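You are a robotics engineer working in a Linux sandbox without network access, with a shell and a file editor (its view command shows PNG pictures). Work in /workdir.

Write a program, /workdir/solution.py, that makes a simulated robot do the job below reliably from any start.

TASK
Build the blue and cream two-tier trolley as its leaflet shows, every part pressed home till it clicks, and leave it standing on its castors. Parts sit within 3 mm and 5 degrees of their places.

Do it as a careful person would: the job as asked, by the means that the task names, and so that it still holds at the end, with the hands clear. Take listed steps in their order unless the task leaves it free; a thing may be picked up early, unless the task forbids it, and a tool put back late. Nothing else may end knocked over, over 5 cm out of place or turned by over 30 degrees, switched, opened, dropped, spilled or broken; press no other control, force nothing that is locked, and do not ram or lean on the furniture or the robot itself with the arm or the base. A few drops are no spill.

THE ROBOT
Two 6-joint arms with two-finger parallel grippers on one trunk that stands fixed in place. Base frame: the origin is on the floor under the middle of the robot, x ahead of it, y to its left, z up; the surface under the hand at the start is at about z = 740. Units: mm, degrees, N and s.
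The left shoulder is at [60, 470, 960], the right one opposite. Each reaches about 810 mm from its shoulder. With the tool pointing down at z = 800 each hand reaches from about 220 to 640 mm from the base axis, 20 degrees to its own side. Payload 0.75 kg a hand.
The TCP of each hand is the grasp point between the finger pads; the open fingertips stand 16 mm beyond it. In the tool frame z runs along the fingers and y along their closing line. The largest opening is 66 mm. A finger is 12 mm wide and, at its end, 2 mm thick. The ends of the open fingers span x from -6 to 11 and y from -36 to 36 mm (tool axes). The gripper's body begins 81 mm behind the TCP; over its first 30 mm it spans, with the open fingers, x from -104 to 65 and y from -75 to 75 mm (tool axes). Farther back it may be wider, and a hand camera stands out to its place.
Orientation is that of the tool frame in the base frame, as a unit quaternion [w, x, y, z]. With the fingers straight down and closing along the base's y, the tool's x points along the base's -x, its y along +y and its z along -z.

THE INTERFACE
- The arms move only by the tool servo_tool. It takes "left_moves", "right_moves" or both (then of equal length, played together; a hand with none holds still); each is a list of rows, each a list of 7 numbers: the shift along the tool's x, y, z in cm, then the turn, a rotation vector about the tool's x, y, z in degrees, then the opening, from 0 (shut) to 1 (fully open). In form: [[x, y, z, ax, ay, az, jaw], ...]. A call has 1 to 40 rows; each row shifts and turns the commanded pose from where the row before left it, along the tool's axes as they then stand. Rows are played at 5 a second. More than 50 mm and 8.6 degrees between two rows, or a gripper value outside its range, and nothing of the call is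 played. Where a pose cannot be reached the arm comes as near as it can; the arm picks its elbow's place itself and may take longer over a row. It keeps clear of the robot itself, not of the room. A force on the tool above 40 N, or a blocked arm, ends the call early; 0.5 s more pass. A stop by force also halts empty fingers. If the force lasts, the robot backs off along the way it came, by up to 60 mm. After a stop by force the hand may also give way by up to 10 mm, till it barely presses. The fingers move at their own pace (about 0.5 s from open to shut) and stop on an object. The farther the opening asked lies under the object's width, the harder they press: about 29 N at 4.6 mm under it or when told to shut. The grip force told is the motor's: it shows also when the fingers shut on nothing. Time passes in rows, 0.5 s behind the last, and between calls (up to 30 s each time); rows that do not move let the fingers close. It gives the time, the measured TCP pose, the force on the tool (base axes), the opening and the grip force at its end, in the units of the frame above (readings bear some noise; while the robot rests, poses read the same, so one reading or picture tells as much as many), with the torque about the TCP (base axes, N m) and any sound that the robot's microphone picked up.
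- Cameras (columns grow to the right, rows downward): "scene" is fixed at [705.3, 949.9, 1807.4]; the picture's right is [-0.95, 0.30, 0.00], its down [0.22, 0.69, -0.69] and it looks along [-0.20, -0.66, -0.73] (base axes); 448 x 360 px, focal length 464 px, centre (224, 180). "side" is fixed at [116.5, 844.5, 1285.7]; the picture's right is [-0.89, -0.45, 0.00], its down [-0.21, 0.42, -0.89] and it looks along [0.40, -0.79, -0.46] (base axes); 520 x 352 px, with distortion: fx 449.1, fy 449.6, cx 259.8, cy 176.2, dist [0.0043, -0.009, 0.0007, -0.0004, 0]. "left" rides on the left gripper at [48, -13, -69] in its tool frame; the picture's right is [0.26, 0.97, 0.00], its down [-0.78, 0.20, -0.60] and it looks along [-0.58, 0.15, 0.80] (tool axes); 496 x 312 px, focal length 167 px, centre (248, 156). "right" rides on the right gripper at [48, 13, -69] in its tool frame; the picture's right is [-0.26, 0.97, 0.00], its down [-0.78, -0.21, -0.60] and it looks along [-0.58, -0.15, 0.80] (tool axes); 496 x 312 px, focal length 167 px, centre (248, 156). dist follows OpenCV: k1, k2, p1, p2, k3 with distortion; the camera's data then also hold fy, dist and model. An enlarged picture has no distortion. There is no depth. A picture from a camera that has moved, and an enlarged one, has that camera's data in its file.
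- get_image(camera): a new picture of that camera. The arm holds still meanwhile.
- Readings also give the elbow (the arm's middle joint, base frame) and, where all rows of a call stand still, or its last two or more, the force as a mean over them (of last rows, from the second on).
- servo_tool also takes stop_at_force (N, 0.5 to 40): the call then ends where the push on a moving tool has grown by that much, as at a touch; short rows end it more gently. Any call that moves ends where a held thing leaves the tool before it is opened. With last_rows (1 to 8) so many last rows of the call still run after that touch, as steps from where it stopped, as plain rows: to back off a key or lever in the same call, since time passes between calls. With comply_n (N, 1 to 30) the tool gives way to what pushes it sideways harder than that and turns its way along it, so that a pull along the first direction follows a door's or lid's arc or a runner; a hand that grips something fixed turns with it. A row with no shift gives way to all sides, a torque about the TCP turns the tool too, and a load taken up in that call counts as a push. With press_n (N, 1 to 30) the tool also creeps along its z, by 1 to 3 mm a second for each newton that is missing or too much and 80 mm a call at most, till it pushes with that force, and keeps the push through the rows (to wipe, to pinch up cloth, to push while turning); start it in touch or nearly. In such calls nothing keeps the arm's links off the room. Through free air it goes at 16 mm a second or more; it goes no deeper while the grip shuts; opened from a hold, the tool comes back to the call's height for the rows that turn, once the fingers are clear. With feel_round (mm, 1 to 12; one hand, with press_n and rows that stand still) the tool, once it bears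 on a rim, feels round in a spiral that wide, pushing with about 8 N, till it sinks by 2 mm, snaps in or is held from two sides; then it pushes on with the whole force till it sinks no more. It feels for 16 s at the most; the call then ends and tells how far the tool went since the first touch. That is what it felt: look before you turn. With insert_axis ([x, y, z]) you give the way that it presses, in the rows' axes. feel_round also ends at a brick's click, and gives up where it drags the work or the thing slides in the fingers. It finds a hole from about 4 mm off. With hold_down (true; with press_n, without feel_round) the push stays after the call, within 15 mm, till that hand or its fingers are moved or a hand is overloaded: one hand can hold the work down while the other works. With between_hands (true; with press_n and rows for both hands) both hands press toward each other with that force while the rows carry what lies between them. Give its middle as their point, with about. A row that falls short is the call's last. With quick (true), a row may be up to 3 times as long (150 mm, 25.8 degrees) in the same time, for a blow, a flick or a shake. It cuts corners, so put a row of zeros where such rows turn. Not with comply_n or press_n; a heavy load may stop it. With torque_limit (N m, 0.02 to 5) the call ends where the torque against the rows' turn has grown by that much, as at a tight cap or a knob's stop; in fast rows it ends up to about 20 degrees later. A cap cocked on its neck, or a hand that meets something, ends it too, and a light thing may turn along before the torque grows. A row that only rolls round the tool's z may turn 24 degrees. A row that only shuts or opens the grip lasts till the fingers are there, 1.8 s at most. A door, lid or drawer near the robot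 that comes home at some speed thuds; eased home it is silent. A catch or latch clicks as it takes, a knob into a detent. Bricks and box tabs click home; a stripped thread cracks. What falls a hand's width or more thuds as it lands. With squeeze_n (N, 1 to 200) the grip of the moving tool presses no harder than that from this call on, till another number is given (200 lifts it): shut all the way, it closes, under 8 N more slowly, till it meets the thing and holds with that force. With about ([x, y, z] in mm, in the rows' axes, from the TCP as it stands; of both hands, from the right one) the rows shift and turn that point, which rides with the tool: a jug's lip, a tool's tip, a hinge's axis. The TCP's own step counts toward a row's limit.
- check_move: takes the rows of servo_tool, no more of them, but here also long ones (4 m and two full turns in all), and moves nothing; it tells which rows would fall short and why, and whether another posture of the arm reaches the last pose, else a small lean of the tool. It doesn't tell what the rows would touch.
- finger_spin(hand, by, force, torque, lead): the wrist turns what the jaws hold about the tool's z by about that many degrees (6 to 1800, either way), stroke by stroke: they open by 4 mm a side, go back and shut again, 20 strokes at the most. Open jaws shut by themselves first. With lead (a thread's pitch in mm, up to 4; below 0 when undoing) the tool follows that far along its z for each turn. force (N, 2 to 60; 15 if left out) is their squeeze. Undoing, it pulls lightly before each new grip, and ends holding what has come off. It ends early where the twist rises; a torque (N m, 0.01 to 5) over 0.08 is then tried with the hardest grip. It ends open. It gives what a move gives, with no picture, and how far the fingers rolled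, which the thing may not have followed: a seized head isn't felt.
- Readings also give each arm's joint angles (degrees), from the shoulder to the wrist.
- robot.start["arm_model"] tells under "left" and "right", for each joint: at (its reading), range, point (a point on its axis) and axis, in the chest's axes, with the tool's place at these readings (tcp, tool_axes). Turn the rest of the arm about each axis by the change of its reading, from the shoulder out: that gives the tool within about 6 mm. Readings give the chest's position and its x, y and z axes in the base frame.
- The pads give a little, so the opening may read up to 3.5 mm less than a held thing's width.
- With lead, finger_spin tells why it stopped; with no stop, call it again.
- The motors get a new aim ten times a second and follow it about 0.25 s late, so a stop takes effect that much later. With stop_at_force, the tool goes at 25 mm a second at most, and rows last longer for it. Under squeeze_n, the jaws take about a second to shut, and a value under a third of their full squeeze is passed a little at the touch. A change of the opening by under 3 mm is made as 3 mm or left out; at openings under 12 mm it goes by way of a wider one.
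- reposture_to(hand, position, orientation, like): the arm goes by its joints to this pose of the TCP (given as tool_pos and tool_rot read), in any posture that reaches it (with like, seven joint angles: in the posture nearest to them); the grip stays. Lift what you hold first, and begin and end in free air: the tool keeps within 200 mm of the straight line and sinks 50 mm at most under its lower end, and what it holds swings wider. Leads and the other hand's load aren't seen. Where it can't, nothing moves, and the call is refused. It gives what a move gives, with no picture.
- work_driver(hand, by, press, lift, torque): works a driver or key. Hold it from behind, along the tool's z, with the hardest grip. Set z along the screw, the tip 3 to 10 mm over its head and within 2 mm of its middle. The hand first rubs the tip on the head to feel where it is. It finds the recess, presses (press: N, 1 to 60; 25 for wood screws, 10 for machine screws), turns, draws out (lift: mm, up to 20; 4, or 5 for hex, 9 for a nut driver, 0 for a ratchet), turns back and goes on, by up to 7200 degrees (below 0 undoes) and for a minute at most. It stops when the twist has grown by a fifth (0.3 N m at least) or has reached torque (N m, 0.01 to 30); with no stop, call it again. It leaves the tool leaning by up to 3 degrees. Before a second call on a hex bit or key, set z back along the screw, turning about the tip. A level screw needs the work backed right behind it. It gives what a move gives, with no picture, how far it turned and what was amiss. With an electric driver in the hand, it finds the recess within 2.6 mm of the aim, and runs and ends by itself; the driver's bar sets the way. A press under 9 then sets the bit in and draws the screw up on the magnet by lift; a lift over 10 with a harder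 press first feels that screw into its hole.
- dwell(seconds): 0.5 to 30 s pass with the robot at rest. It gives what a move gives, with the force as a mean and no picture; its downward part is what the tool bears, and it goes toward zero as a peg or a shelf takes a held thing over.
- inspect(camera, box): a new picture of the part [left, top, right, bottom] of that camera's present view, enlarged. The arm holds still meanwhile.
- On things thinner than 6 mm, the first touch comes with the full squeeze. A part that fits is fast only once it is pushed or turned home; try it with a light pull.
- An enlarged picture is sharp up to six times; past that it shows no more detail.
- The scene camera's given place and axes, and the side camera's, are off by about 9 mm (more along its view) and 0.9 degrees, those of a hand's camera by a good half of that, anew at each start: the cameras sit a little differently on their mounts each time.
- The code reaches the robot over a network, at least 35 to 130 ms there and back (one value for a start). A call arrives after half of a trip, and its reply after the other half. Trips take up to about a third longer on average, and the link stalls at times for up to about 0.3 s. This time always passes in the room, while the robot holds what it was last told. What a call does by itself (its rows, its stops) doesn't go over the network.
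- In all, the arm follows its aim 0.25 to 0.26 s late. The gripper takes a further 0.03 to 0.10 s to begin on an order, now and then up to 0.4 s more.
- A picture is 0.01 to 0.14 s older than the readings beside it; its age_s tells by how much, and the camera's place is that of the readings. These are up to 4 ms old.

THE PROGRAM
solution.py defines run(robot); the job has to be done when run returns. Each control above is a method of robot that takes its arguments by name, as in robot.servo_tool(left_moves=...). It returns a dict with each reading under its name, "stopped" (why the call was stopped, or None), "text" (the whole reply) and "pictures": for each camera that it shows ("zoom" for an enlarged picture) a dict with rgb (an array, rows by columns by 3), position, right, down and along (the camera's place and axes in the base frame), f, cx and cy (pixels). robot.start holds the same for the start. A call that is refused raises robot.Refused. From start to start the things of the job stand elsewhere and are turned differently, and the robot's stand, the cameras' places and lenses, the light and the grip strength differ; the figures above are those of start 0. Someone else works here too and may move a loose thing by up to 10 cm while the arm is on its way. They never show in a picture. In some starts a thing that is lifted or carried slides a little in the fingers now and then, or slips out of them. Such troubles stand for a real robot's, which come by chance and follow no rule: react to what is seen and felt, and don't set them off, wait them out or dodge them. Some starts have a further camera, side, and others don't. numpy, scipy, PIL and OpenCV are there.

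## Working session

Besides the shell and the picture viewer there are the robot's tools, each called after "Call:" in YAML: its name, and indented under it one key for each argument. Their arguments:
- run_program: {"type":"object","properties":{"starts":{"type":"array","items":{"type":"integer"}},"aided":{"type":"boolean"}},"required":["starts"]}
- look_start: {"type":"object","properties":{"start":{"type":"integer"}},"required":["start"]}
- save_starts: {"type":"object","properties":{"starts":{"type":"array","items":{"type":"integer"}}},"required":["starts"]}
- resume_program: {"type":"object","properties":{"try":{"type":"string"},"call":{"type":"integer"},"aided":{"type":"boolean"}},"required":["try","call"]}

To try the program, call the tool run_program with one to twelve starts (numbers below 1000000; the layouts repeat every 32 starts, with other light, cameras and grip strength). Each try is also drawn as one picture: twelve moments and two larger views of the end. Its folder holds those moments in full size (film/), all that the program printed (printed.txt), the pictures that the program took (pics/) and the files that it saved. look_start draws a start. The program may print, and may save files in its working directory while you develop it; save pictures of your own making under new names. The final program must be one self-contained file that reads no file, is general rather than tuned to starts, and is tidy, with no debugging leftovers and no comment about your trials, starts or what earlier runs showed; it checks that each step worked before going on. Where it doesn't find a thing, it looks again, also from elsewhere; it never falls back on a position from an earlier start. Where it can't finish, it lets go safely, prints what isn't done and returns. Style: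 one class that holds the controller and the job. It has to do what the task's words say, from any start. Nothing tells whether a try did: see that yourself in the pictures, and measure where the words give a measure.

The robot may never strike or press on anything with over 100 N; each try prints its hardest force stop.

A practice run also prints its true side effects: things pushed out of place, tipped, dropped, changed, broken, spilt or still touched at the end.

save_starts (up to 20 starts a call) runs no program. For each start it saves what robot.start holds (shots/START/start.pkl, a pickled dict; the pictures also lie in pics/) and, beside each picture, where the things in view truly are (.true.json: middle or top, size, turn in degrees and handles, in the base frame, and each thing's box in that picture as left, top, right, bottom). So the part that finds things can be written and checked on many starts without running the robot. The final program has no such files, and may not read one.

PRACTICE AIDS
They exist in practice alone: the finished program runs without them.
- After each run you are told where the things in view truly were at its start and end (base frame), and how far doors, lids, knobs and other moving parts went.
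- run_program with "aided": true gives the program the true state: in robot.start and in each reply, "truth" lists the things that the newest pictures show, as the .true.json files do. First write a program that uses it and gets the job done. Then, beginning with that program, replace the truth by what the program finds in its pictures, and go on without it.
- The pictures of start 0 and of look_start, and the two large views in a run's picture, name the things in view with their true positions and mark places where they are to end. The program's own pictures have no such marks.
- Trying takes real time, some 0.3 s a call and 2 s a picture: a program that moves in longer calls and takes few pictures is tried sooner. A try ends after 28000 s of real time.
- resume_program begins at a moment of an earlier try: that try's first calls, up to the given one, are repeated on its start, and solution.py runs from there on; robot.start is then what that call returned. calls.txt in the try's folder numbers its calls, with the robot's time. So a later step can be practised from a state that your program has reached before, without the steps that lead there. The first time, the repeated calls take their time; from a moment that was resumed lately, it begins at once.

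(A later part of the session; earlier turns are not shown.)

```bash
cd /workdir; cat src/60_survey.py
```

```text
    # ------------------------------------------------------------ calibration

    def sight_blue_tray(self):
        """The rough pose of the blue tray, which lies upside down."""
        plane = frame(about(2, 90) @ about(0, 180), [0, 0, TABLE + TRAY[2]])
        for y, hand in product((0, 150, -150), HANDS):
            view = self.look(hand, [450, y, TABLE], 380, direction=[-0.5, 0.3 * SIDE[hand], 1])
            found = None
            if view:
                _, _, stats, middles = cv2.connectedComponentsWithStats((blueness(view.rgb) > 0).astype(np.uint8))
                for blob in 1 + np.argsort(-stats[1:, 4])[:2]:
                    found = found or find_pattern(view, plane @ shift([*onto(view, plane, middles[[blob]])[0], 0]))
            self.park(hand)
            if found and len(found.points) > 50:
                return level(found.T, TABLE + TRAY[2])
        raise RuntimeError("the blue tray is not to be seen")

    def pattern_views(self, hand, tray):
        """Sightings of the tray's pattern from many postures."""
        arm, s, sightings = self.arms[hand], SIDE[hand], []
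        for yaw, tilt, roll, distance in CALIBRATION_VIEWS:
            R = pointing(s * yaw, tilt, s * roll)
            eye = tray[:3, 3] + [-30, 50 * s, 0] - distance * R @ unit([-0.15, 0, 1])
            T = frame(R, eye - R @ arm.eye[:3, 3])
            T[2, 3] = max(T[2, 3], TABLE + 130)
            q = self.inverse(hand, shift(unit(arm.shoulder - T[:3, 3]) * np.arange(0, 200, 10)[:, None]) @ T)
            q = q[(q[:, 2] > 38) & (np.abs(q[:, 4]) > 12) & (self.room(hand, q) > 25)]
            if len(q) and self.travel(hand, q[0]):
                found = find_pattern(self.picture(hand), tray)
                if found and len(found.points) > 35 and found.lead > 1.5:
                    sightings.append(found)
        self.park(hand)
        return sightings

    def calibrate(self):
        """Fits joint offsets, shoulder places and camera mounts to views of the blue tray."""
        for _ in range(3):
            tray = self.sight_blue_tray()
            self.solids["blue"] = tray_box(tray)
            self.solids["leaflet"] = box(shift([tray[0, 3] + 200, 0, TABLE]), [200, 2000, 700])
            sightings = {hand: self.pattern_views(hand, tray) for hand in HANDS}
            if min(map(len, sightings.values())) < 7:
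                continue

            def model(x, hand):
                x = x[3:21] if hand == "left" else x[21:]
                return x[:6], shift(self.arms[hand].shoulder) @ twist(x[6:12]), camera_mount(hand) @ twist(x[12:])

            def moved(x):
                return tray @ shift([*x[:2], 0]) @ turn(2, x[2])

            def misses(x):
                result = []
                for hand in HANDS:
                    offsets, base, eye = model(x, hand)
                    by_arm = base @ chain(np.array([f.view.q for f in sightings[hand]]) + offsets)[2]
                    by_sight = moved(x) @ np.array([inv(f.T) @ f.view.T for f in sightings[hand]]) @ inv(eye)
                    miss = inv(by_sight) @ by_arm
                    result.append(np.c_[miss[:, :3, 3], 4 * rotvec(miss[:, :3, :3])])
                return np.concatenate(result)

            prior = np.repeat([0.08, 0.08, 1.0, 0.04, 0.6, 0.08], 3)
            x = fit(lambda x: misses(x).ravel(), np.zeros(39), np.r_[0, 0, 0, prior, prior],
                    (200, 50, 10, 4, 2, 1.5, 1.5))
            if (np.abs(misses(x)).max(1) < 1.5).mean() > 0.8:
                for hand, arm in self.arms.items():
                    arm.offsets, arm.base, arm.eye = model(x, hand)
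                    self.balance(hand, sightings[hand])
                self.note("cal", [len(s) for s in sightings.values()], np.sqrt((misses(x) ** 2).mean(0)), np.abs(misses(x)).max(), moved(x)[:3, 3])
                self.set_tray("blue", moved(x))
                return [found.view for hand in HANDS for found in sightings[hand]]
        raise RuntimeError("the arms could not be calibrated")

    def balance(self, hand, sightings):
        """Takes a camera's colour cast from the blue tray, and brings the sightings' views up to date."""
        arm, colours = self.arms[hand], []
        for found in sightings:
            beside = place(found.T, flat(found.points + PITCH / 2)[np.abs(found.points).max(1) < 60])
            u, v = np.clip(project(found.view, beside).astype(int), 0, IMAGE_SIZE - 1).T
            colours.append(found.view.rgb[v, u])
        colour = np.median(np.vstack(colours), 0)
        gain = (TRAY_BLUE * colour[1] / colour).astype(np.float32)
        arm.gain = arm.gain * gain
        for view in (found.view for found in sightings):
            view.rgb, view.T = view.rgb * gain, self.forward(hand, view.q) @ arm.eye
            view.fingers = [(self.forward(hand, view.q), OPENING)]

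    def set_tray(self, name, T):
        """Notes where a tray is, and with it all that is fitted to it."""
        poses = {name: T}
        if self.stacked:
            poses = {"blue": T @ shift(-Z * STOREY * (name == "cream")), "cream": T @ shift(Z * STOREY * (name == "blue"))}
        self.trays.update(poses)
        for name, T in poses.items():
            self.solids[name] = tray_box(T)
            for (kind, (tray, height, size)), corner in product(FITTED.items(), range(4)):
                self.solids.pop(f"{name} {kind} {corner}", None)
                if tray == name and corner in self.fitted[kind]:
                    self.solids[f"{name} {kind} {corner}"] = box(T @ shift(SOCKETS[corner] + Z * height), size)

    def trolley(self):
        """The names of the solids that make up the trolley so far."""
        return [name for name in self.solids if name.split()[0] in ("blue", "cream")[:1 + self.stacked]]

    def ground(self, tray):
        """The height of a tray's floor; without a tray, of the table."""
        return self.trays[tray][2, 3] + FLOOR * (self.trays[tray][2, 2] > 0) if tray else TABLE

    def bearer(self, point):
        """The name of the tray whose floor is under a point, if any."""
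        under = [name for name, T in self.trays.items()
                 if point[2] > self.ground(name) and (np.abs(place(inv(T), point))[:2] < TRAY[:2] / 2).all()]
        return max(under, key=self.ground, default=None)

    def screens(self, tray):
        """The names of the trolley's solids that may hide what lies on a tray, or on the table."""
        return [name for name in self.solids if name.startswith(tray + " ")] if tray else self.trolley()

    def note(self, *what):
        pass

    # ------------------------------------------------------------ the table from above

    def layers(self, views, plane, extent, hide=()):
        """The views laid on a plane at 2 mm a pixel; nan where one doesn't show the plane well."""
        u, v = np.meshgrid(*(np.arange(-e, e, 2.0) for e in extent))
        points, result = place(plane, np.stack([u, v, 0 * u], -1)), []
        for view in views:
            marked = Record(**{**vars(view), "rgb": np.dstack([view.rgb, self.covered(view, hide)]).astype(np.float32)})
            image, seen = rectify(marked, plane, extent, 0.5)
            sight = view.T[:3, 3] - points
            seen &= (image[..., 3] == 0) & (sight @ plane[:3, 2] > 0.55 * norm(sight))
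            result.append(np.where(seen[..., None], image[..., :3], np.float32(np.nan)))
        return np.array(result), points

    def chart(self, views, height, hide=()):
        """The table from above, sharp at a height: the median of the views, and each pixel's place."""
        layers, points = self.layers(views, shift([500, 0, TABLE + height]), (300, 760), hide)
        count = np.isfinite(layers[..., 0]).sum(0)
        median = np.take_along_axis(np.sort(layers, 0), (np.maximum(count, 1) - 1)[None, ..., None] // 2, 0)[0]
        return Record(rgb=np.nan_to_num(median), points=points, count=count)

    def scan(self, again=0):
        """Pictures of the whole table from above; each time again from other places."""
        views = []
        for hand in HANDS:
            self.open(hand)
            for x, y in ((340, 100), (340, 380), (560, 450), (600, 200)):
                target = np.array([x, y * SIDE[hand], TABLE]) + min(again, 1) * self.random.normal(size=3) * [40, 60, 0]
                views.append(self.look(hand, target, 300, ignore=self.solids))
            self.park(hand)
        return [view for view in views if view]

    def open(self, hand):
        if self.width(hand) < OPENING - 6:
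            self.grip(hand, OPENING)

    def find_leaflet(self, views):
        """Puts the leaflet, which stands behind the blue tray, among the solids."""
        chart, tray = self.chart(views, 0, ["blue"]), self.trays["blue"][:3, 3]
        red, green, _ = hues(chart.rgb, 0.5)
        paper = ((np.abs(red) < 0.1) & (np.abs(green) < 0.16) & (chart.count > 0)).astype(np.uint8)
        paper = cv2.morphologyEx(paper, cv2.MORPH_OPEN, np.ones((9, 4))) > 0
        paper &= (chart.points[..., 0] > tray[0]) & (np.abs(chart.points[..., 1] - tray[1]) < 160)
        rows = np.flatnonzero(paper.any(1))
        if len(rows) < 40:
            return
        x, y, _ = chart.points[rows, paper.argmax(1)[rows]].T
        a, b = fit(lambda p: x - np.median(x) - p[0] - p[1] * (y - tray[1]) / 100, [0, 0], [0, 0], (30, 10, 5, 3, 3))
        foot = frame(about(2, -np.degrees(np.arctan(b / 100))), [np.median(x) + a - 2, tray[1], TABLE])
        along = np.arange(-350, 350, 2.0)
        u, v = ((place(foot, np.c_[0 * along + 10, along, 0 * along]) - chart.points[0, 0])[:, :2] / 2).astype(int).T
        wood = np.convolve(red[np.clip(v, 0, len(red) - 1), np.clip(u, 0, red.shape[1] - 1)] > 0.13, np.ones(7), "same") > 6
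        low, high = along[wood & (along < -100)].max(initial=-350), along[wood & (along > 100)].min(initial=350)
        foot = foot @ shift(Y * (low + high) / 2)

        def blur(lean):
            face = foot @ turn(1, lean - 90) @ shift(X * 90)
            light = self.layers(views, face, (70, 140))[0].sum(-1)
            light = light[np.isfinite(light).mean((1, 2)) > 0.1]
            light /= np.nanmedian(light, (1, 2), keepdims=True)
            return np.nanmean(np.abs(light[:, None] - light))

        lean = min(range(4, 36, 2), key=blur) - 2
        self.solids["leaflet"] = box(foot @ turn(1, lean) @ shift([100, 0, 150]), [200, high - low, 380])
        self.note("leaflet", foot[:3, 3], heading(foot[:3, 0]), high - low, lean)

    def find_blocks(self, views):
        """Puts the wooden blocks among the solids; each shows a row of four holes."""
        for name, (pitch, size) in BLOCKS.items():
            chart = self.chart(views, size[2], ["rest", "rail 55", "rail -55"])
            red, _, light = hues(chart.rgb, 1.2)
            dark = 1 - light / cv2.morphologyEx(light, cv2.MORPH_CLOSE, np.ones((11, 11)))
            dark *= cv2.erode((red > 0.12).astype(np.uint8), np.ones((9, 9)))
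            dark = np.minimum(dark, 0.3)

            def holes(yaw):
                spots = sum(bar(4, 4, yaw, 60, (k * pitch / 2, 0)) for k in (-1.5, -0.5, 0.5, 1.5))
                ground = bar(size[0] / 2 - 4, size[1] / 2 - 4, yaw, 60)
                return spots / spots.sum() - 2 * ground / ground.sum()

            score, yaw = best_turns(dark, holes, range(0, 180, 3))
            at = np.unravel_index(score.argmax(), score.shape)
            self.note(name, score[at], chart.points[at], yaw[at])
            if score[at] > 0.06:
                self.solids[name] = box(frame(about(2, yaw[at]), chart.points[at] - Z * size[2] / 2), size)

    def find_tubes(self, views):
        """Poses of the tubes that lie level on their rest or on the table, the clearest first."""
        def kernel(yaw):
            core = bar(TUBE_LENGTH / 2, 5, yaw, 54)
            rim = bar(TUBE_LENGTH / 2 + 12, 15, yaw, 54) - bar(TUBE_LENGTH / 2 + 2, 8, yaw, 54)
            return core / core.sum() - 1.5 * rim / rim.sum()

        charts = [self.chart(views, height, self.trolley() + ["cream", "leaflet"]) for height in TUBE_HEIGHTS]
        creams = [np.float32((creamness(chart.rgb) + 1) / 2 * (chart.count > 0)) for chart in charts]
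        score, yaw = map(np.array, zip(*(best_turns(cream, kernel, range(-90, 90, 2)) for cream in creams)))
        points, tubes = np.array([chart.points for chart in charts]), []
        if "rest" in self.solids:
            score[np.equal(box_distance(self.solids["rest"], points) < 20, [[[False]], [[True]]])] *= 0.8
        while score.max() > 0.45 and len(tubes) + len(self.fitted["tube"]) < 4:
            at = np.unravel_index(score.argmax(), score.shape)
            T = frame(about(2, yaw[at]) @ about(1, 90), points[at])
            self.note("tube", score[at], points[at], yaw[at])
            score[box_distance(box(T, [60, 30, 310]), points) < 0] = 0
            tubes.append(T @ shift(-MIDDLE["tube"]))
        return tubes

    def find_stray_tubes(self, views):
        """Poses that tubes may have, however they lie: rows of points that look thin and cream from all sides."""
        points = np.float32(np.mgrid[250:740:3.5, -620:560:3.5, TABLE + 2:TABLE + 100:4].reshape(3, -1).T)
        votes, seen = np.zeros((2, len(points)))
        for view in views:
            light = hues(view.rgb)[2]
            thin = (creamness(view.rgb, 0.13) > 0) & (light > 1.1 * cv2.morphologyEx(light, cv2.MORPH_OPEN, np.ones((17, 17))))
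            thin = cv2.morphologyEx(np.uint8(thin), cv2.MORPH_OPEN, np.ones((3, 3))) > 0
            clear = ~self.covered(view, [name for name in self.trolley() if name != "blue"] + ["cream", "leaflet"])
            clear &= thin | ~self.covered(view, ["blue"])
            u, v = np.clip(project(view, points) + 1, 0, IMAGE_SIZE + 1).astype(int).T
            votes += np.pad(thin & clear, 1)[v, u]
            seen += np.pad(clear, 1)[v, u]
        worth = np.where(votes > 1, 2.5 * votes - 1.5 * seen, 0)
        points, worth, tubes = points[worth > 0], worth[worth > 0], []
        while len(tubes) < 3 and (T := find_rod(points, worth, self.random)) is not None:
            self.note("stray", place(T, MIDDLE["tube"]), heading(T[:3, 2]), slope(T))
            apart = box_distance(part_box("tube", T), points) > 20
            points, worth, tubes = points[apart], worth[apart], tubes + [T]
        return tubes

    def list_tubes(self, tubes):
        """Lists those of the tubes that aren't known yet, and puts the rest that bears them among the solids."""
        for T in tubes:
            if all(box_distance(self.solids[name], place(T, MIDDLE["tube"])) > 15 for name in self.loose("tube")):
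                self.register("tube", place(T, MIDDLE["tube"]), T)
        borne = np.array([T for T in tubes if T[2, 3] == TABLE + TUBE_HEIGHTS[0]])
        if len(borne) < 2:
            return
        middles, known = place(borne, MIDDLE["tube"]), self.solids.get("rest")
        if known is None or (np.abs(place(inv(known.T), middles))[:, :2].min(0) > [25, known.half[1]]).any():
            rest = frame(about(2, heading(borne[0, :3, 2])), [*middles.mean(0)[:2], TABLE])
            width = 184 + TUBE_PITCH * (4 - len(borne))
            self.solids["rest"] = box(rest, [150, width, 8])
            for x in (55, -55):
                self.solids[f"rail {x}"] = box(rest @ shift(X * x), [21, width, 48])

    def find_cream_tray(self, views):
        """Looks for the cream tray on the table. True if it was found."""
        chart = self.chart(views, 10, ["blue", "leaflet"])
        cream = cv2.blur(creamness(chart.rgb) * (chart.count > 0), (70, 70))
        for _ in range(3):
            point = chart.points[np.unravel_index(cream.argmax(), cream.shape)]
            if self.locate_tray("cream", shift([*point[:2], TABLE]), self.nearer(point)):
                return True
            cream[norm(chart.points - point) < 150] = -1
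        return False

    def refind_cream_tray(self):
        seen = self.locate_tray("cream", self.trays["cream"], self.nearer(self.trays["cream"][:3, 3]))
        self.expect(seen or self.find_cream_tray(self.scan(1)), "the cream tray is not to be seen")

    def find_blue_things(self, views, tray=None):
        """Lists the small blue things on the table, or on a tray, that aren't known yet, with a guess at their kind."""
        hide = self.screens(tray) + self.measured() + ["cream", "leaflet"] * (tray is None)
        chart = self.chart(views, self.ground(tray) - TABLE + 10, hide)
        known = [part.point for part in self.parts.values() if part.T is None]
        blue = (navyness if tray == "blue" else blueness)(chart.rgb) > 0
        count, labels = cv2.connectedComponents(cv2.morphologyEx(np.uint8(blue), cv2.MORPH_OPEN, np.ones((3, 3))))
        for blob in (labels == label for label in range(1, count)):
            area, light = 4 * blob.sum(), np.median(chart.rgb[blob][:, 1])
            point = chart.points[blob].mean(0)
            if 100 < area < 5000 and self.bearer(point) == tray and all(norm(point - other) > 20 for other in known):
                self.register("castor" if area > 6.5 * light and len(self.fitted["castor"]) < 4 else "cap", point)
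                self.note("thing", tray, point, area, light)

    def search_trays(self):
        """Looks for small parts that have fallen into the cream tray or onto the upturned blue one."""
        for name in ["cream"] + ["blue"] * int(self.trays["blue"][2, 2] < 0):
            middle = self.trays[name][:3, 3]
            self.park(OTHER[self.nearer(middle)])
            self.find_blue_things(self.look_round(3, self.nearer(middle), middle, 260, ignore=self.solids), name)

    def find_table(self, views):
        """Finds the table's front and left edges, and keeps places well within them."""
        chart = self.chart(views, 0)
        wood = cv2.morphologyEx((hues(chart.rgb, 1)[0] > 0.13).astype(np.uint8), cv2.MORPH_OPEN, np.ones((7, 7)))
        x, y = chart.points[0, :, 0], chart.points[:, 0, 1]
        front = np.median(x[wood[np.abs(y) < 300].argmax(1)])
        left = np.median(y[::-1][wood[::-1, (x > front + 10) & (x < front + 200)].argmax(0)])
        self.spots = flat(grid(np.arange(front + 35, 620, 10), np.arange(-400, left - 40, 10)).T, TABLE)
        self.note("table", front, left)

    def register(self, kind, point, T=None):
        """Puts a loose part on the list and among the solids."""
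        name = next(name for name in (f"part {i}" for i in range(999)) if name not in self.parts)
        self.parts[name] = Record(kind=kind, point=point, T=T)
        size = [44, 44, 104] if kind == "castor" else [24, 24, 40]
        self.solids[name] = box(shift(point - 10 * Z), size) if T is None else part_box(kind, T)
        return name

    def forget(self, name):
        del self.parts[name], self.solids[name]

    def loose(self, kind):
        return [name for name, part in self.parts.items() if part.kind == kind]

    def measured(self):
        """The names of the castors and caps on the table whose pose is known."""
        return [name for name, part in self.parts.items() if part.kind != "tube" and part.T is not None]

    def survey(self):
        """Calibrates the arms and finds everything on the table."""
        views = self.calibrate() + self.scan()
        self.find_trolley()
        self.find_leaflet(views)
        self.expect(self.find_cream_tray(views) or self.find_cream_tray(self.scan(1)), "the cream tray is not to be seen")
        self.list_tubes(self.find_tubes(views))
        self.find_blocks(views)
        self.find_blue_things(views)
        self.find_table(views)
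        self.site = self.choose_site()

    def take_stock(self):
        """Looks where the trolley and the loose parts now are."""
        self.find_trolley()
        self.park(*HANDS)
        if not self.stacked:
            self.refind_cream_tray()
            self.park(*HANDS)
        views = self.scan(1)
        self.find_blue_things(views)
        self.list_tubes(self.find_tubes(views))

    def nearer(self, point):
        """The hand whose shoulder is nearer to a point."""
        return min(HANDS, key=lambda hand: norm(point - self.arms[hand].shoulder))

    def sight_tray(self, name, guess, hand):
        """Yields poses of a tray near the guess, as a hand sees its pattern from up to three sides."""
        floor, seen = shift(Z * FLOOR * (guess[2, 2] > 0)), []
        while len(seen) < 3 and (view := self.look(hand, guess[:3, 3], 230, ignore=[name, *self.parts], avoid=seen)):
            seen.append(view)
            found = find_pattern(view, guess @ floor)
            if found and len(found.points) > 35 and found.lead > 1:
                self.note("tray", name, len(found.points), found.T[:3, 3], found.T[:3, 2], heading(found.T[:3, 0]))
                yield found.T @ inv(floor)

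    def locate_tray(self, name, guess, hand):
        """Measures a tray that lies level at about the guess. True if its pattern was seen so."""
        for T in self.sight_tray(name, guess, hand):
            if np.abs(place(T, SOCKETS)[:, 2] - guess[2, 3]).max() < 8:
                self.set_tray(name, level(T, guess[2, 3]))
                return True
        return False

    def find_trolley(self):
        """Measures the trolley's top tray. If need be it looks around, and tries a bare tray either way up."""
        name = "cream" if self.stacked else "blue"
        guesses = [self.trays[name]]
        if len(self.fitted["castor"]) == 4 and not self.fitted["tube"]:
            guesses = [level(T, TABLE + (CASTOR_HEIGHT if T[2, 2] > 0 else TRAY[2])) for T in guesses[0] @ turn(0, np.array([0, 180]))]
        for aside, guess in product(([0, 0, 0], [0, -90, 0], [0, 90, 0], [-90, 0, 0]), guesses):
            hand = self.nearer(guess[:3, 3] + aside)
            self.park(OTHER[hand])
            if self.locate_tray(name, shift(aside) @ guess, hand):
                return
        raise RuntimeError("the trolley is not to be seen standing")

    # ------------------------------------------------------------ parts from close by

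    def read(self, view, kind, point, hide=()):
        """Adds to a view what shows a part of that kind near a point."""
        tray = self.bearer(point)
        view.evidence = creamness(view.rgb, 0.145) if kind == "tube" else (navyness if tray == "blue" else partness)(view.rgb)
        view.covered = self.covered(view, self.screens(tray) + list(hide))
        view.edges = edge_points(view.evidence, view.covered)
        return view

    def measure(self, name, hand):
        """Looks closely at a castor or cap. Its new name on the list, or None if nothing is there."""
        point = self.parts[name].point
        for _ in range(3):
            tray = self.bearer(point)
            views = self.look_round(3, hand, point, 160, 120, ignore=[name, tray])
            self.forget(name)
            views = [self.read(view, "castor", point, self.measured()) for view in views]
            matches = [match_part(views, kind, point, self.ground(tray)) for kind in RESTS if views and len(self.fitted[kind]) < 4]
            matches = [found for found in matches if found and box_distance(self.solids["blue"], found.point) > 0]
            if not matches:
                return None
            best = max(matches, key=lambda found: (found.sure, found.area))
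            self.note("examine", best.kind, best.sure, best.merit, best.point, best.T[:3, 2], best.T[:3, 1])
            name, point = self.register(best.kind, best.point, best.T if best.sure else None), best.point
            if best.sure:
                self.find_blue_things(views, tray)
                return name
        self.forget(name)
        return None

    def examine(self, name, hand):
        """Measures a castor or cap and its neighbours, by that hand if it is near enough. Returns as measure does."""
        if norm(self.parts[name].point - self.arms[hand].shoulder) > 680:
            hand = self.nearer(self.parts[name].point)
        self.park(OTHER[hand])
        name = self.measure(name, hand)
        for other, part in list(self.parts.items()) if name else ():
            if part.T is None and norm(part.point - self.parts[name].point) < 70:
                self.measure(other, hand)
        return name

    def find(self, kind, hand):
        """The name of a castor or cap, as near to that hand as there is one, freshly measured."""
        def trouble(name):
            point = self.parts[name].point
            return norm(point - self.arms[hand].shoulder) + 1000 * sum(norm(point - other) < 15 for other in self.awkward)

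        for again in range(4):
            for _ in range(12):
                names = [name for name, part in self.parts.items() if part.kind == kind or again and part.T is None]
                if not names:
                    break
                name = self.examine(min(names, key=trouble), hand)
                if name and self.parts[name].kind == kind:
                    return name
            for name in self.measured() if again else ():
                self.forget(name)
            self.find_blue_things(self.scan(again))
            if again:
                self.search_trays()
        raise RuntimeError(f"no further {kind} is to be found")

    def measure_tube(self, name):
        """Looks at a tube from above and from both sides. Its new name on the list, or None if it isn't there."""
        part, hand = self.parts[name], self.nearer(self.parts[name].point)
        self.park(OTHER[hand])
        self.open(hand)
        views = [self.look(hand, part.point, 250, direction=Z + aside * part.T[:3, 1], ignore=self.solids) for aside in (0.7, 0, -0.7)]
        views = [self.read(view, "tube", part.point, ["cream"]) for view in views if view]
        self.forget(name)
        if not views:
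            return None
        fits = [fit_outline(views, part.T @ shift(Y * aside), "tube", [0.3, 10, 10, 10, 0.1, 1], (5, 3, 2, 1.5))
                for aside in (0, -6, 6)]
        T = max(fits + [part.T], key=lambda T: agreement(views, T, "tube"))
        if agreement(views, T, "tube") < 0.65:
            strays = [T for T in self.find_stray_tubes(views) if norm(place(T, MIDDLE["tube"]) - part.point) < 70]
            T = max(strays + [T], key=lambda T: agreement(views, T, "tube") - 0.1 * any(T is stray for stray in strays))
        self.note("tube fit", agreement(views, T, "tube"), support(views, T, "tube"), place(T, MIDDLE["tube"]), place(T, MIDDLE["tube"]) - part.point, slope(T))
        return self.register("tube", place(T, MIDDLE["tube"]), T) if agreement(views, T, "tube") > 0.4 else None

    def find_tube(self):
        """The name of the loose tube that lies nearest to the trolley's site, freshly measured."""
        views = []
        for again in range(5):
            for name in sorted(self.loose("tube"), key=lambda name: norm(self.parts[name].point - self.site[:3, 3])):
                if name := self.measure_tube(name):
                    return name
            views += self.scan(again)
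            self.list_tubes(self.find_tubes(views) + self.find_stray_tubes(views))
        raise RuntimeError("no further tube is to be found")
```

```bash
cd /workdir; cat src/70_handle.py | sed -n 1,420p
```

```text
    # ------------------------------------------------------------ taking and leaving

    def holds(self, hand):
        """Whether the fingers stand as far apart as their hold should keep them."""
        hold = self.arms[hand].hold
        return hold is not None and HOLDS[hold][1] < self.width(hand) < HOLDS[hold][2]

    def laden(self, hand):
        """Whether the shut fingers have anything at all between them."""
        return self.arms[hand].hold is not None and self.width(hand) > HOLDS["wall"][1]

    def carry(self, hand, posture):
        self.expect(self.travel(hand, posture) and self.laden(hand), f"the {hand} hand lost its load or met something")

    def set_out(self, way, hold):
        """Opens the fingers for a hold and goes to the beginning of a planned way."""
        self.expect(way, f"a {hold} can't be reached")
        self.grip(way.hand, HOLDS[hold][0])
        self.expect(self.travel(way.hand, way.q[0]), "the arm met something")

    def close_in(self, goals, hold):
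        """Takes one or both hands to their goals and shuts them."""
        for hand, T in goals.items():
            self.expect(self.settle(hand, T, PAD, 0.6), "the fingers met something")
        self.grip(list(goals), 0)
        for hand in goals:
            self.arms[hand].hold = hold
        self.note("took", hold, [self.width(hand) for hand in goals])
        self.expect(all(map(self.holds, goals)), f"the fingers missed the {hold}")

    def let_go(self, hands, back=45):
        """Opens the fingers of a hand, or of both, a little and draws them back."""
        hands = [hands] if hands in HANDS else hands
        if self.arms[hands[0]].hold:
            self.grip(hands, min(max(HOLDS[self.arms[hands[0]].hold][0], self.width(hands[0]) + 12), OPENING))
        for arm in map(self.arms.get, hands):
            arm.hold, arm.inside, arm.escape, arm.load = None, None, None, NO_LOAD
        self.glide({hand: self.pose(hand) @ shift(-Z * back) for hand in hands})

    def plan_grasp(self, hand, name, hold, then=None, margin=0):
        """The best way to take a part; then may list ways, in poses of the part, of which one is to follow."""
        tray = self.bearer(self.parts[name].point)
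        poses, cost, inside = grasps(hold, self.parts[name].T, self.ground(tray))
        cost = cost + sum(100 for point, failed in self.misses if failed == hold and norm(point - self.parts[name].point) < 6)
        inside = np.broadcast_to(inside, poses.shape)
        if then is not None:
            cost = cost + self.effort(hand, then @ inv(inside)[:, None, None]).min(1)
            cost += np.maximum(30 + 50 * inside[:, 2, 2], 0)
        if then is not None and hold == "cap":  # level fingers would land on the rim before the cap is home
            cost += np.interp(inside[:, 2, 2], [-0.4, -0.16], [0, 30], right=np.inf)
        way = self.plan(hand, approach(poses), cost, margin, opening=HOLDS[hold][0], ignore=[name, tray, "arm"],
                        more=tray and self.trays[tray][2, 2] > 0 and tray_walls(self.trays[tray]))
        if way:
            way.hold, way.inside = hold, inside[way.index]
        return way

    def best_grasp(self, name, holds, taker, **then):
        """The best way for either hand, rather the taker, to take a part by one of the holds; or None."""
        for margin in (0, -3, -7):
            ways = [way for hand in HANDS for hold in holds if (way := self.plan_grasp(hand, name, hold, then.get(hand), margin))]
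            self.note("grasps", self.parts[name].point, taker, [(way.hand, way.hold, int(way.cost)) for way in ways])
            if ways:
                for way in ways:
                    to_pass = way.hand != taker and bool(self.relays)
                    way.cost += 150 * (way.hand != taker) + (-30 if to_pass else 30) * (way.hold == "stem")
                return min(ways, key=lambda way: way.cost)
        return None

    def keep_grip(self, hand, goal, inside):
        """Notes how a part lies in the fingers, which were meant to be at the goal and have centred it."""
        miss = inv(self.pose(hand)) @ goal
        self.arms[hand].inside = frame(about(1, rotvec(miss[:3, :3])[1]), miss[:3, 3] * [1, 0, 1]) @ inside

    def keep_load(self, hand):
        """Makes what a hand holds count in its need for room."""
        arm = self.arms[hand]
        self.expect(self.holds(hand), f"the load slipped out of the {hand} hand")
        spheres = np.array(LOADS.get(arm.hold, LOADS.get(KINDS.get(arm.hold))))
        arm.load = np.c_[place(arm.inside, spheres[:, :3]), spheres[:, 3]]

    def take(self, name, way):
        """Picks up a part by a planned way, if a last look shows it where it was."""
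        hand, part = way.hand, self.parts[name]
        self.park(OTHER[hand])
        self.set_out(way, way.hold)
        view = self.read(self.picture(hand, part.point, 90), part.kind, part.point)
        self.note("last look", part.kind, agreement([view], part.T, part.kind), support([view], part.T, part.kind), way.cost, way.q[-1])
        self.expect(agreement([view], part.T, part.kind) > 0.3, f"the {part.kind} has moved")
        self.misses.append((part.point, way.hold))
        self.close_in({hand: way.poses[-1]}, way.hold)
        self.keep_grip(hand, way.poses[-1], way.inside)
        self.forget(name)
        self.lift(hand)
        self.misses.pop()

    def lift(self, hand):
        """Raises a part from the table: straight up or, where something overhangs it, back along the tool."""
        def tightness(T):
            return np.clip(4 - self.room(hand, self.inverse(hand, between(tool, T, 6)), ignore=["table", "arm"]), 0, 30).sum()

        tool = self.pose(hand)
        self.keep_load(hand)
        ends = [shift(Z * up) @ tool @ shift(-Z * back) for up, back in ((55, 0), (25, 40), (3, 60))]
        self.note("lift", [int(tightness(T)) for T in ends])
        self.glide({hand: min(ends, key=tightness)})
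        self.keep_load(hand)

    def watch(self, hand):
        """Has the other hand measure how a part has come to lie in the fingers. False if it isn't to be made out."""
        arm, tool = self.arms[hand], self.pose(hand)
        T, kind = tool @ arm.inside, KINDS[arm.hold]
        side = tool[:3, 1] * np.sign(tool[:3, 1] @ (self.arms[OTHER[hand]].shoulder - T[:3, 3]))
        direction = unit((side + (0.4 if kind == "tube" else 1.5) * tool[:3, 2]) * [1, 1, 0]) + 0.6 * Z
        views = self.look_round(kind == "tube", OTHER[hand], tool[:3, 3], 220, direction=direction, ignore=self.trays)
        for view in views:
            view.covered = self.covered(view)
            slide, moved = slipped(view, T, tool @ shift(PAD / 2))
            self.note("slide", slide, rotvec((inv(tool) @ moved @ inv(arm.inside))[:3, :3]))
            T = moved if abs(slide) > 15 or norm(moved[:3, 2] - T[:3, 2]) > 0.12 else T
        views += self.look_round(2, OTHER[hand], place(T, Z * 8), 180, 80, direction=direction, ignore=self.trays)
        self.park(OTHER[hand])
        if views:
            for view in views:
                view.covered = self.covered(view)
            if kind == "tube":
                T, score = track_tube(views, T, tool @ shift(PAD / 2))
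            else:
                T, score = track(views, T, kind, frame(T[:3, :3].T @ tool[:3, :3]))
            self.note("watch", kind, len(views), score, (inv(tool) @ T)[:3, 3] - arm.inside[:3, 3], rotvec((inv(tool) @ T @ inv(arm.inside))[:3, :3]))
            for view in views: view.tube, view.was, view.kind = T, tool @ arm.inside, kind  # note
            if score < 0.28:
                return False
            arm.inside = inv(tool) @ T
            self.keep_load(hand)
        return True

    def receive(self, hand, hold, grips, extra):
        """Shuts a hand on the part that the other holds out. True if it has the part as planned."""
        def part():
            return self.pose(OTHER[hand]) @ self.arms[OTHER[hand]].inside

        self.grip(hand, HOLDS[hold][0])
        way = self.plan(hand, approach(part() @ grips, (90, 0)), extra, ignore=["arm"])
        self.expect(way and self.travel(hand, way.q[0]), "the hands can't meet")
        grip = grips[way.index]
        self.settle(hand, part() @ grip @ shift(-Z * 30), PAD, 1.5)
        self.settle(hand, part() @ grip, PAD, 0.6)
        self.note("taker", way.cost, way.q[-1], place(inv(self.pose(hand)) @ part() @ grip, PAD) - PAD)
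        if norm(place(self.pose(hand), PAD) - place(part() @ grip, PAD)) > 3:
            return False
        self.grip(hand, 0)
        self.arms[hand].hold = hold
        self.note("handed", self.width(hand), place(inv(self.pose(hand)) @ part() @ grip, PAD) - PAD, rotvec((inv(self.pose(hand)) @ part() @ grip)[:3, :3]))
        if self.holds(hand):
            self.keep_grip(hand, part() @ grip, inv(grip))
        return self.holds(hand)

    def hand_over(self, giver, hold, grips, extra, turns):
        """Passes a part to the other hand.

        The grips are tool poses in the part's axes, each with an extra cost; turns are ways to hold the part out.
        """
        taker = OTHER[giver]
        x, y, index = grid((330, 380, 430), (-80, 0, 80), range(len(turns)))
        meetings = frame(turns[index.astype(int)], np.c_[x, y, 0 * x + TABLE + 170])
        cost = (self.effort(taker, approach(meetings[:, None] @ grips, (90, 0))) + extra).min(1) + np.abs(y) / 20
        self.park(taker)
        way = self.plan(giver, meetings[:, None] @ inv(self.arms[giver].inside), cost, margin=15, ignore=["arm"])
        self.expect(way, "the hands can't meet")
        self.note("meet", meetings[way.index][:3, 3], meetings[way.index][:3, 2], way.cost, way.q[-1])
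        self.carry(giver, way.q[0])
        for _ in range(3):
            if self.receive(taker, hold, grips, extra):
                self.let_go(giver, 80)
                return self.keep_load(taker)
            self.let_go(taker, 80)
            self.expect(self.watch(giver), "a part isn't where it was in the fingers")
        raise RuntimeError("a part could not be handed over")

    def clearance(self, points, ignore=()):
        """How far points on the table are from the nearest solid."""
        return np.min([box_distance(solid, points + Z * up) for name, solid in self.solids.items()
                       for up in (3, 20, 50) if name not in ignore], 0)

    def free_places(self, hand, taker, kind, away):
        """Frames on the table where one hand may lay a part for the taker to get, and their costs."""
        half, pitch, along = LYING[kind]
        spots = self.spots[norm(self.spots - self.arms[hand].shoulder) < 720]
        if away:
            spots = spots[~self.crowding(spots, 75)]
        inland = np.minimum(spots[:, 0] - self.spots[:, 0].min(), self.spots[:, 1].max() - spots[:, 1]) + 20
        worth = (np.minimum(np.minimum(self.clearance(spots), inland), 70) - norm(spots - self.pose(hand)[:3, 3]) / 30
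                 - np.maximum(norm(spots - self.arms[taker].shoulder) - 540, 0) / 3
                 - np.maximum(norm(spots - self.arms[hand].shoulder) - 560, 0) / 5
                 - sum(np.maximum(50 - norm(spots - point), 0) for point in self.relays))
        spot, yaw = grid(np.argsort(-worth)[:120:3], range(0, 360, 20)).astype(int)
        places = frame(about(2, yaw), spots[spot])
        line = place(places, np.outer(np.linspace(-half, half, 7), X))
        off_table = cKDTree(self.spots).query(line)[0].max(1) > 40
        cost = 3 * np.maximum(30 - self.clearance(line).min(1), 0) + 300 * off_table - worth[spot]
        again = places[:, None] @ fingers(pitch, np.array([0, 180]), [along, 0, 6])
        q = self.inverse(taker, again.reshape(-1, 4, 4), self.home(taker))
        free = self.room(taker, q, 26, NO_LOAD, ["arm", "table"]) > 6
        return places, cost + np.minimum(np.where(free, strain(q), np.inf).reshape(-1, 2).min(1), 100)

    def lay_down(self, hand, taker, away=False):
        """Lays a held part on a free place where the taker can get it well. Returns the hand that let it go.

        If asked, the taker's own hand lays it away from the trolley's site. A castor for which the hands
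        find no common place goes from hand to hand, or is laid where it can first be taken by its stem.
        """
        arm, kind = self.arms[hand], KINDS[self.arms[hand].hold]
        places, cost = self.free_places(hand, taker, kind, away and hand == taker)
        moves, extra = lowering(arm.hold, arm.inside)
        ways = (places[:, None, None] @ moves @ inv(arm.inside)).reshape(-1, *moves.shape[1:])
        way = self.plan(hand, ways, (cost[:, None] + extra).ravel(), opening=HOLDS[arm.hold][0], load=NO_LOAD)
        if kind == "castor" and hand != taker and (not way or way.cost > 95 or arm.hold == "stem" and len(self.relays) > 1):
            if arm.hold != "stem":
                return self.lay_down(hand, hand)
            self.pass_castor(hand)
            return self.lay_down(taker, taker, away)
        self.expect(way, "there is no free place on the table")
        spot = places[way.index // len(extra)] @ shift(Z * TUBE_HEIGHTS[1]) @ turn(1, 90)
        self.note("lay", spot[:3, 3], heading(spot[:3, 2]), way.cost, way.q[-1])
        self.carry(hand, way.q[0])
        self.settle(hand, way.poses[1], tolerance=1.5)
        self.follow({hand: np.concatenate([between(a, b, 3) for a, b in zip(way.poses[1:], way.poses[2:])])})
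        self.let_go(hand)
        self.relays.append(spot[:3, 3])
        self.register(kind, spot[:3, 3], spot @ shift(-MIDDLE[kind]) if kind == "tube" else None)
        return hand

    def shifting_holds(self, part):
        if part.kind == "cap":
            return ["cap", "lump"]
        holds = ["wheel"] * int(abs(part.T[2, 1]) < 0.6 and len(self.relays) % 4 < 3) + ["stem"] * int(slope(part.T) < 40)
        return holds + ["disc"] * int(abs(part.T[2, 1]) >= 0.6) or ["wheel"]

    def shift_part(self, name, taker, away=False):
        """Moves a castor or cap as lay_down does, or else a neighbour that hems it in. None if nothing can be reached."""
        point = self.parts[name].point
        near = sorted((norm(self.parts[other].point - point), other) for other in self.measured())
        for apart, name in (pair for pair in near if pair[0] < 90):
            taker = self.nearer(point) if apart else taker
            if way := self.best_grasp(name, self.shifting_holds(self.parts[name]), taker):
                break
        else:
            self.awkward.append(point)
            return None
        self.take(name, way)
        return self.lay_down(way.hand, taker, away)

    # ------------------------------------------------------------ pressing parts home

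    def push(self, goals, point, forces):
        """Presses ever harder down on a point of one tool or both, which are to end at the goals.

        True if something clicked.
        """
        snaps, loads, aims = self.snaps, {}, {}
        for hand, T in goals.items():
            q = self.joints(hand)
            self.swing(hand, q)
            loads[hand], aims[hand] = torques(q + self.arms[hand].offsets, point, -Z), place(T, point)
        for force in forces:
            commands = {}
            for hand, T in goals.items():
                q = self.inverse(hand, frame(T[:3, :3], aims[hand]) @ shift(-point))
                commands[hand] = [command_for(q, np.clip(loads[hand] / 0.08, -1, 1), force * loads[hand])]
            if np.isnan(list(commands.values())).any() or any(self.arms[hand].command is None for hand in goals):
                break
            self.play(commands)
            misses = np.array([place(self.pose(hand), point) - place(T, point) for hand, T in goals.items()])
            aims = {hand: aims[hand] - 0.6 * miss * [1, 1, 0] for hand, miss in zip(goals, misses)}
            self.note("push", force, [0, 0], *misses, [self.reading[hand + "_ft_force"] for hand in goals])
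            if self.snaps > snaps or misses[:, 2].min() < -5 or norm(misses[:, :2]).max() > 10:
                break
        for hand in goals:
            self.swing(hand, self.joints(hand))
        return self.snaps > snaps

    def press(self, points):
        """Presses down on a point of the trolley for each hand, with shut fingers."""
        goals = {}
        self.park(*HANDS)
        for hand, point in points.items():
            yaw, tilt, roll = grid(range(0, 360, 20), range(0, 41, 10), (0, 90, 180, 270))
            poses = frame(pointing(yaw, tilt, roll), point) @ shift(-PAD)
            way = self.plan(hand, shift(np.outer([60, 10], Z)) @ poses[:, None], tilt / 3 + 10 * (roll % 180 == 0), 3,
                            opening=0, ignore=self.trolley())
            self.expect(way, "a place to press can't be reached")
            self.note("press", tilt[way.index], roll[way.index], way.cost, way.q[-1])
            self.grip(hand, 0)
            self.expect(self.travel(hand, way.q[0]) and self.settle(hand, way.poses[1], PAD, 1), "the hand met something")
            goals[hand] = poses[way.index]
        self.glide(goals, 3)
        self.push({hand: shift(-2 * Z) @ T for hand, T in goals.items()}, PAD, PUSHES["tray" if len(goals) > 1 else "cap"])
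        self.glide({hand: shift(Z * 60) @ self.pose(hand) for hand in goals})

    def recheck(self, name, hand):
        """Has a hand measure a tray again, and parks it."""
        self.expect(self.locate_tray(name, self.trays[name], hand), f"the {name} tray is not to be seen")
        self.park(hand)

    def socket(self, kind, corner):
        """The mouth of the socket for a part."""
        return place(self.trays[FITTED[kind][0]], SOCKETS[corner] + Z * TRAY[2] * (kind != "castor"))

    def hook_ways(self, hand, kind, corner, yaws):
        """Poses of a part on its way into a socket, from above it to home, for each yaw and way to lean.

        It leans along the arm, which is stiff that way and gives way sideways.
        """
        along, up, lean, _ = np.r_[[HOOKS[kind][0] + [0, 30, 0, 0]], HOOKS[kind], [[0, -SEAT[kind], 0, 0]]].T
        mouth, ways = self.socket(kind, corner), []
        toward = unit((self.arms[hand].shoulder - mouth) * [1, 1, 0])
        for ahead in (toward,) if kind == "castor" else (toward, -toward):
            path = frame(rot(np.outer(lean, np.cross(Z, ahead))), mouth + np.outer(along, ahead) + np.outer(up, Z))
            ways.append(path @ turn(2, yaws)[:, None])
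        return np.concatenate(ways)

    def plan_insertion(self, hand, kind, ways, inside, cost=0):
        return self.plan(hand, ways[:, [0, 1, 8, 11, -1]] @ inv(inside), cost, margin=0 if kind == "tube" else -2,
                         opening=HOLDS["hood" if kind == "castor" else kind][0], load=NO_LOAD)

    def insert(self, hand, kind, corner, yaws=YAWS):
        """Hooks the leaning part's low edge into a socket that faces up, rights the part and presses it home."""
        arm, tray = self.arms[hand], FITTED[kind][0]
        for attempt in range(3 if kind == "cap" else 6):
            self.park(OTHER[hand])
            ways = self.hook_ways(hand, kind, corner, yaws)
            cost = 22 * (np.arange(len(ways)) >= len(yaws)) + 8 * attempt * self.random.random(len(ways))
            way = self.plan_insertion(hand, kind, ways, arm.inside, cost)
            self.expect(way, f"a {kind}'s socket can't be reached")
            self.note("insert", kind, corner, way.index, way.cost, way.q[-1])
            self.carry(hand, way.q[0])
            self.expect(self.locate_tray(tray, self.trays[tray], OTHER[hand]), f"the {tray} tray is not to be seen")
            planned = arm.inside
            self.expect(self.watch(hand), f"the {kind} isn't where it was in the fingers")
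            if norm(place(planned @ inv(arm.inside), -80 * Z) + 80 * Z) > 20:
                continue
            mouth, path = self.socket(kind, corner), self.hook_ways(hand, kind, corner, yaws)[way.index]
            poses, tip, snaps = path @ inv(arm.inside), arm.inside[:3, 3], self.snaps
            self.expect(self.settle(hand, poses[1], tip, 0.7) and self.holds(hand), f"the {kind} slipped or met something")
            self.follow({hand: poses[2:-1]}, np.outer(HOOKS[kind][1:, 3], -Z), tip)
            gone = place(self.pose(hand), tip) - mouth
            self.note("hooked", gone, self.width(hand))
            along = shift(gone * [1, 1, 0])
            if self.snaps > snaps or gone[2] < -4.5 and self.push({hand: along @ poses[-1]}, tip, PUSHES[kind]):
                self.fitted[kind].add(corner)
                self.relays.clear()
                self.set_tray(tray, along @ self.trays[tray])
                return self.let_go(hand)
            self.swing(hand, self.joints(hand))
            self.glide({hand: shift(Z * (mouth[2] + 35 - place(self.pose(hand), tip)[2])) @ self.pose(hand)}, 5)
        raise RuntimeError(f"a {kind} didn't click")

    # ------------------------------------------------------------ the castors

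    def fetch_castor(self, hand):
        """Picks up a castor by its stem, with the wheel hanging down."""
        for _ in range(6):
            name = self.find("castor", hand)
            T = self.parts[name].T
            way = 20 < slope(T) < 42 and T[2, 0] < -0.7 and self.plan_grasp(hand, name, "stem")
            if way and way.cost < 70 + 30 * len(self.relays):
                return self.take(name, way)
            self.shift_part(name, hand)
        raise RuntimeError("no castor could be taken by its stem")

    def pass_castor(self, giver, extra=0):
        """One hand holds a castor out by its stem, and the other takes it across the hood."""
        yaw, tilt = grid(-SIDE[giver] * np.arange(30, 151, 15), (45, 59))
        self.hand_over(giver, "hood", HOOD_GRIPS, extra + 60 * (1 + HOOD_GRIPS[:, 2, 2]), about(2, yaw) @ about(1, tilt))

    def make_way(self, hand, ways):
        """Measures, and if need be moves, the loose parts that keep the fingers from a castor's ways into its socket."""
        for _ in range(4):
            near = [name for name in self.loose("castor") + self.loose("cap")
                    if box_distance(self.solids[name], ways[0, -1, :3, 3]) < 50]
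            if not near or any(self.plan_insertion(hand, "castor", ways, inv(grip)) for grip in HOOD_GRIPS[:2]):
                return
            name = max(near, key=lambda name: (self.parts[name].T is None, self.parts[name].kind == "castor"))
            known, name = self.parts[name].T is not None, self.examine(name, hand)
            if known and name:
                self.shift_part(name, hand, True)

    def fit_castor(self, corner):
        """Presses a castor into the upturned blue tray; the near ones trail toward the robot."""
        if corner in self.fitted["castor"]:
            return
        hand = self.nearer(self.socket("castor", corner))
        trails = YAWS if SOCKETS[corner, 1] > 0 else np.array([heading(-self.trays["blue"][:3, 1])])
        ways = self.hook_ways(hand, "castor", corner, trails)
        self.make_way(hand, ways)
        self.fetch_castor(OTHER[hand])
        self.pass_castor(OTHER[hand], self.effort(hand, ways[:, [0, -1]] @ HOOD_GRIPS[:, None, None]).min(1))
        self.insert(hand, "castor", corner, trails)

    # ------------------------------------------------------------ turning the tray over

    def choose_site(self):
        """Where the trolley is to stand: within reach of both hands and clear of the other things."""
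        x, y = grid(range(400, 561, 5), range(-160, 101, 5))
        sites = frame(about(2, 90), np.c_[x, y, 0 * x + TABLE + CASTOR_HEIGHT])
        outline = place(sites, flat(grid(np.linspace(-149, 149, 21), np.linspace(-88, 88, 11)).T, 5 - CASTOR_HEIGHT))
        gaps = {name: box_distance(solid, outline).min(1) for name, solid in self.solids.items()
                if name not in self.trolley() + self.loose("castor") + self.loose("cap")}
        elbow_room = np.min([gap for name, gap in gaps.items() if name not in BLOCKS], 0)
        reach = np.max([norm(place(sites, SOCKETS[corner]) - self.arms[hand].shoulder)
                        for hand, corner in zip(HANDS, (1, 3))], 0)
        cost = (x / 4 + np.maximum(reach - 600, 0) ** 2 / 60 + 10 * np.maximum(27 - np.min(list(gaps.values()), 0), 0)
                + np.maximum(80 - elbow_room, 0) ** 2 / 60)
        self.note("site", sites[cost.argmin(), :3, 3], cost.min())
        return sites[cost.argmin()]

    def crowding(self, points, margin=65):
        """Whether points on the table lie near, under or behind the blue tray or its site."""
        return np.any([(np.abs(points[..., 1] - y) < TRAY[0] / 2 + margin) & (points[..., 0] > x - TRAY[1] / 2 - margin)
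```

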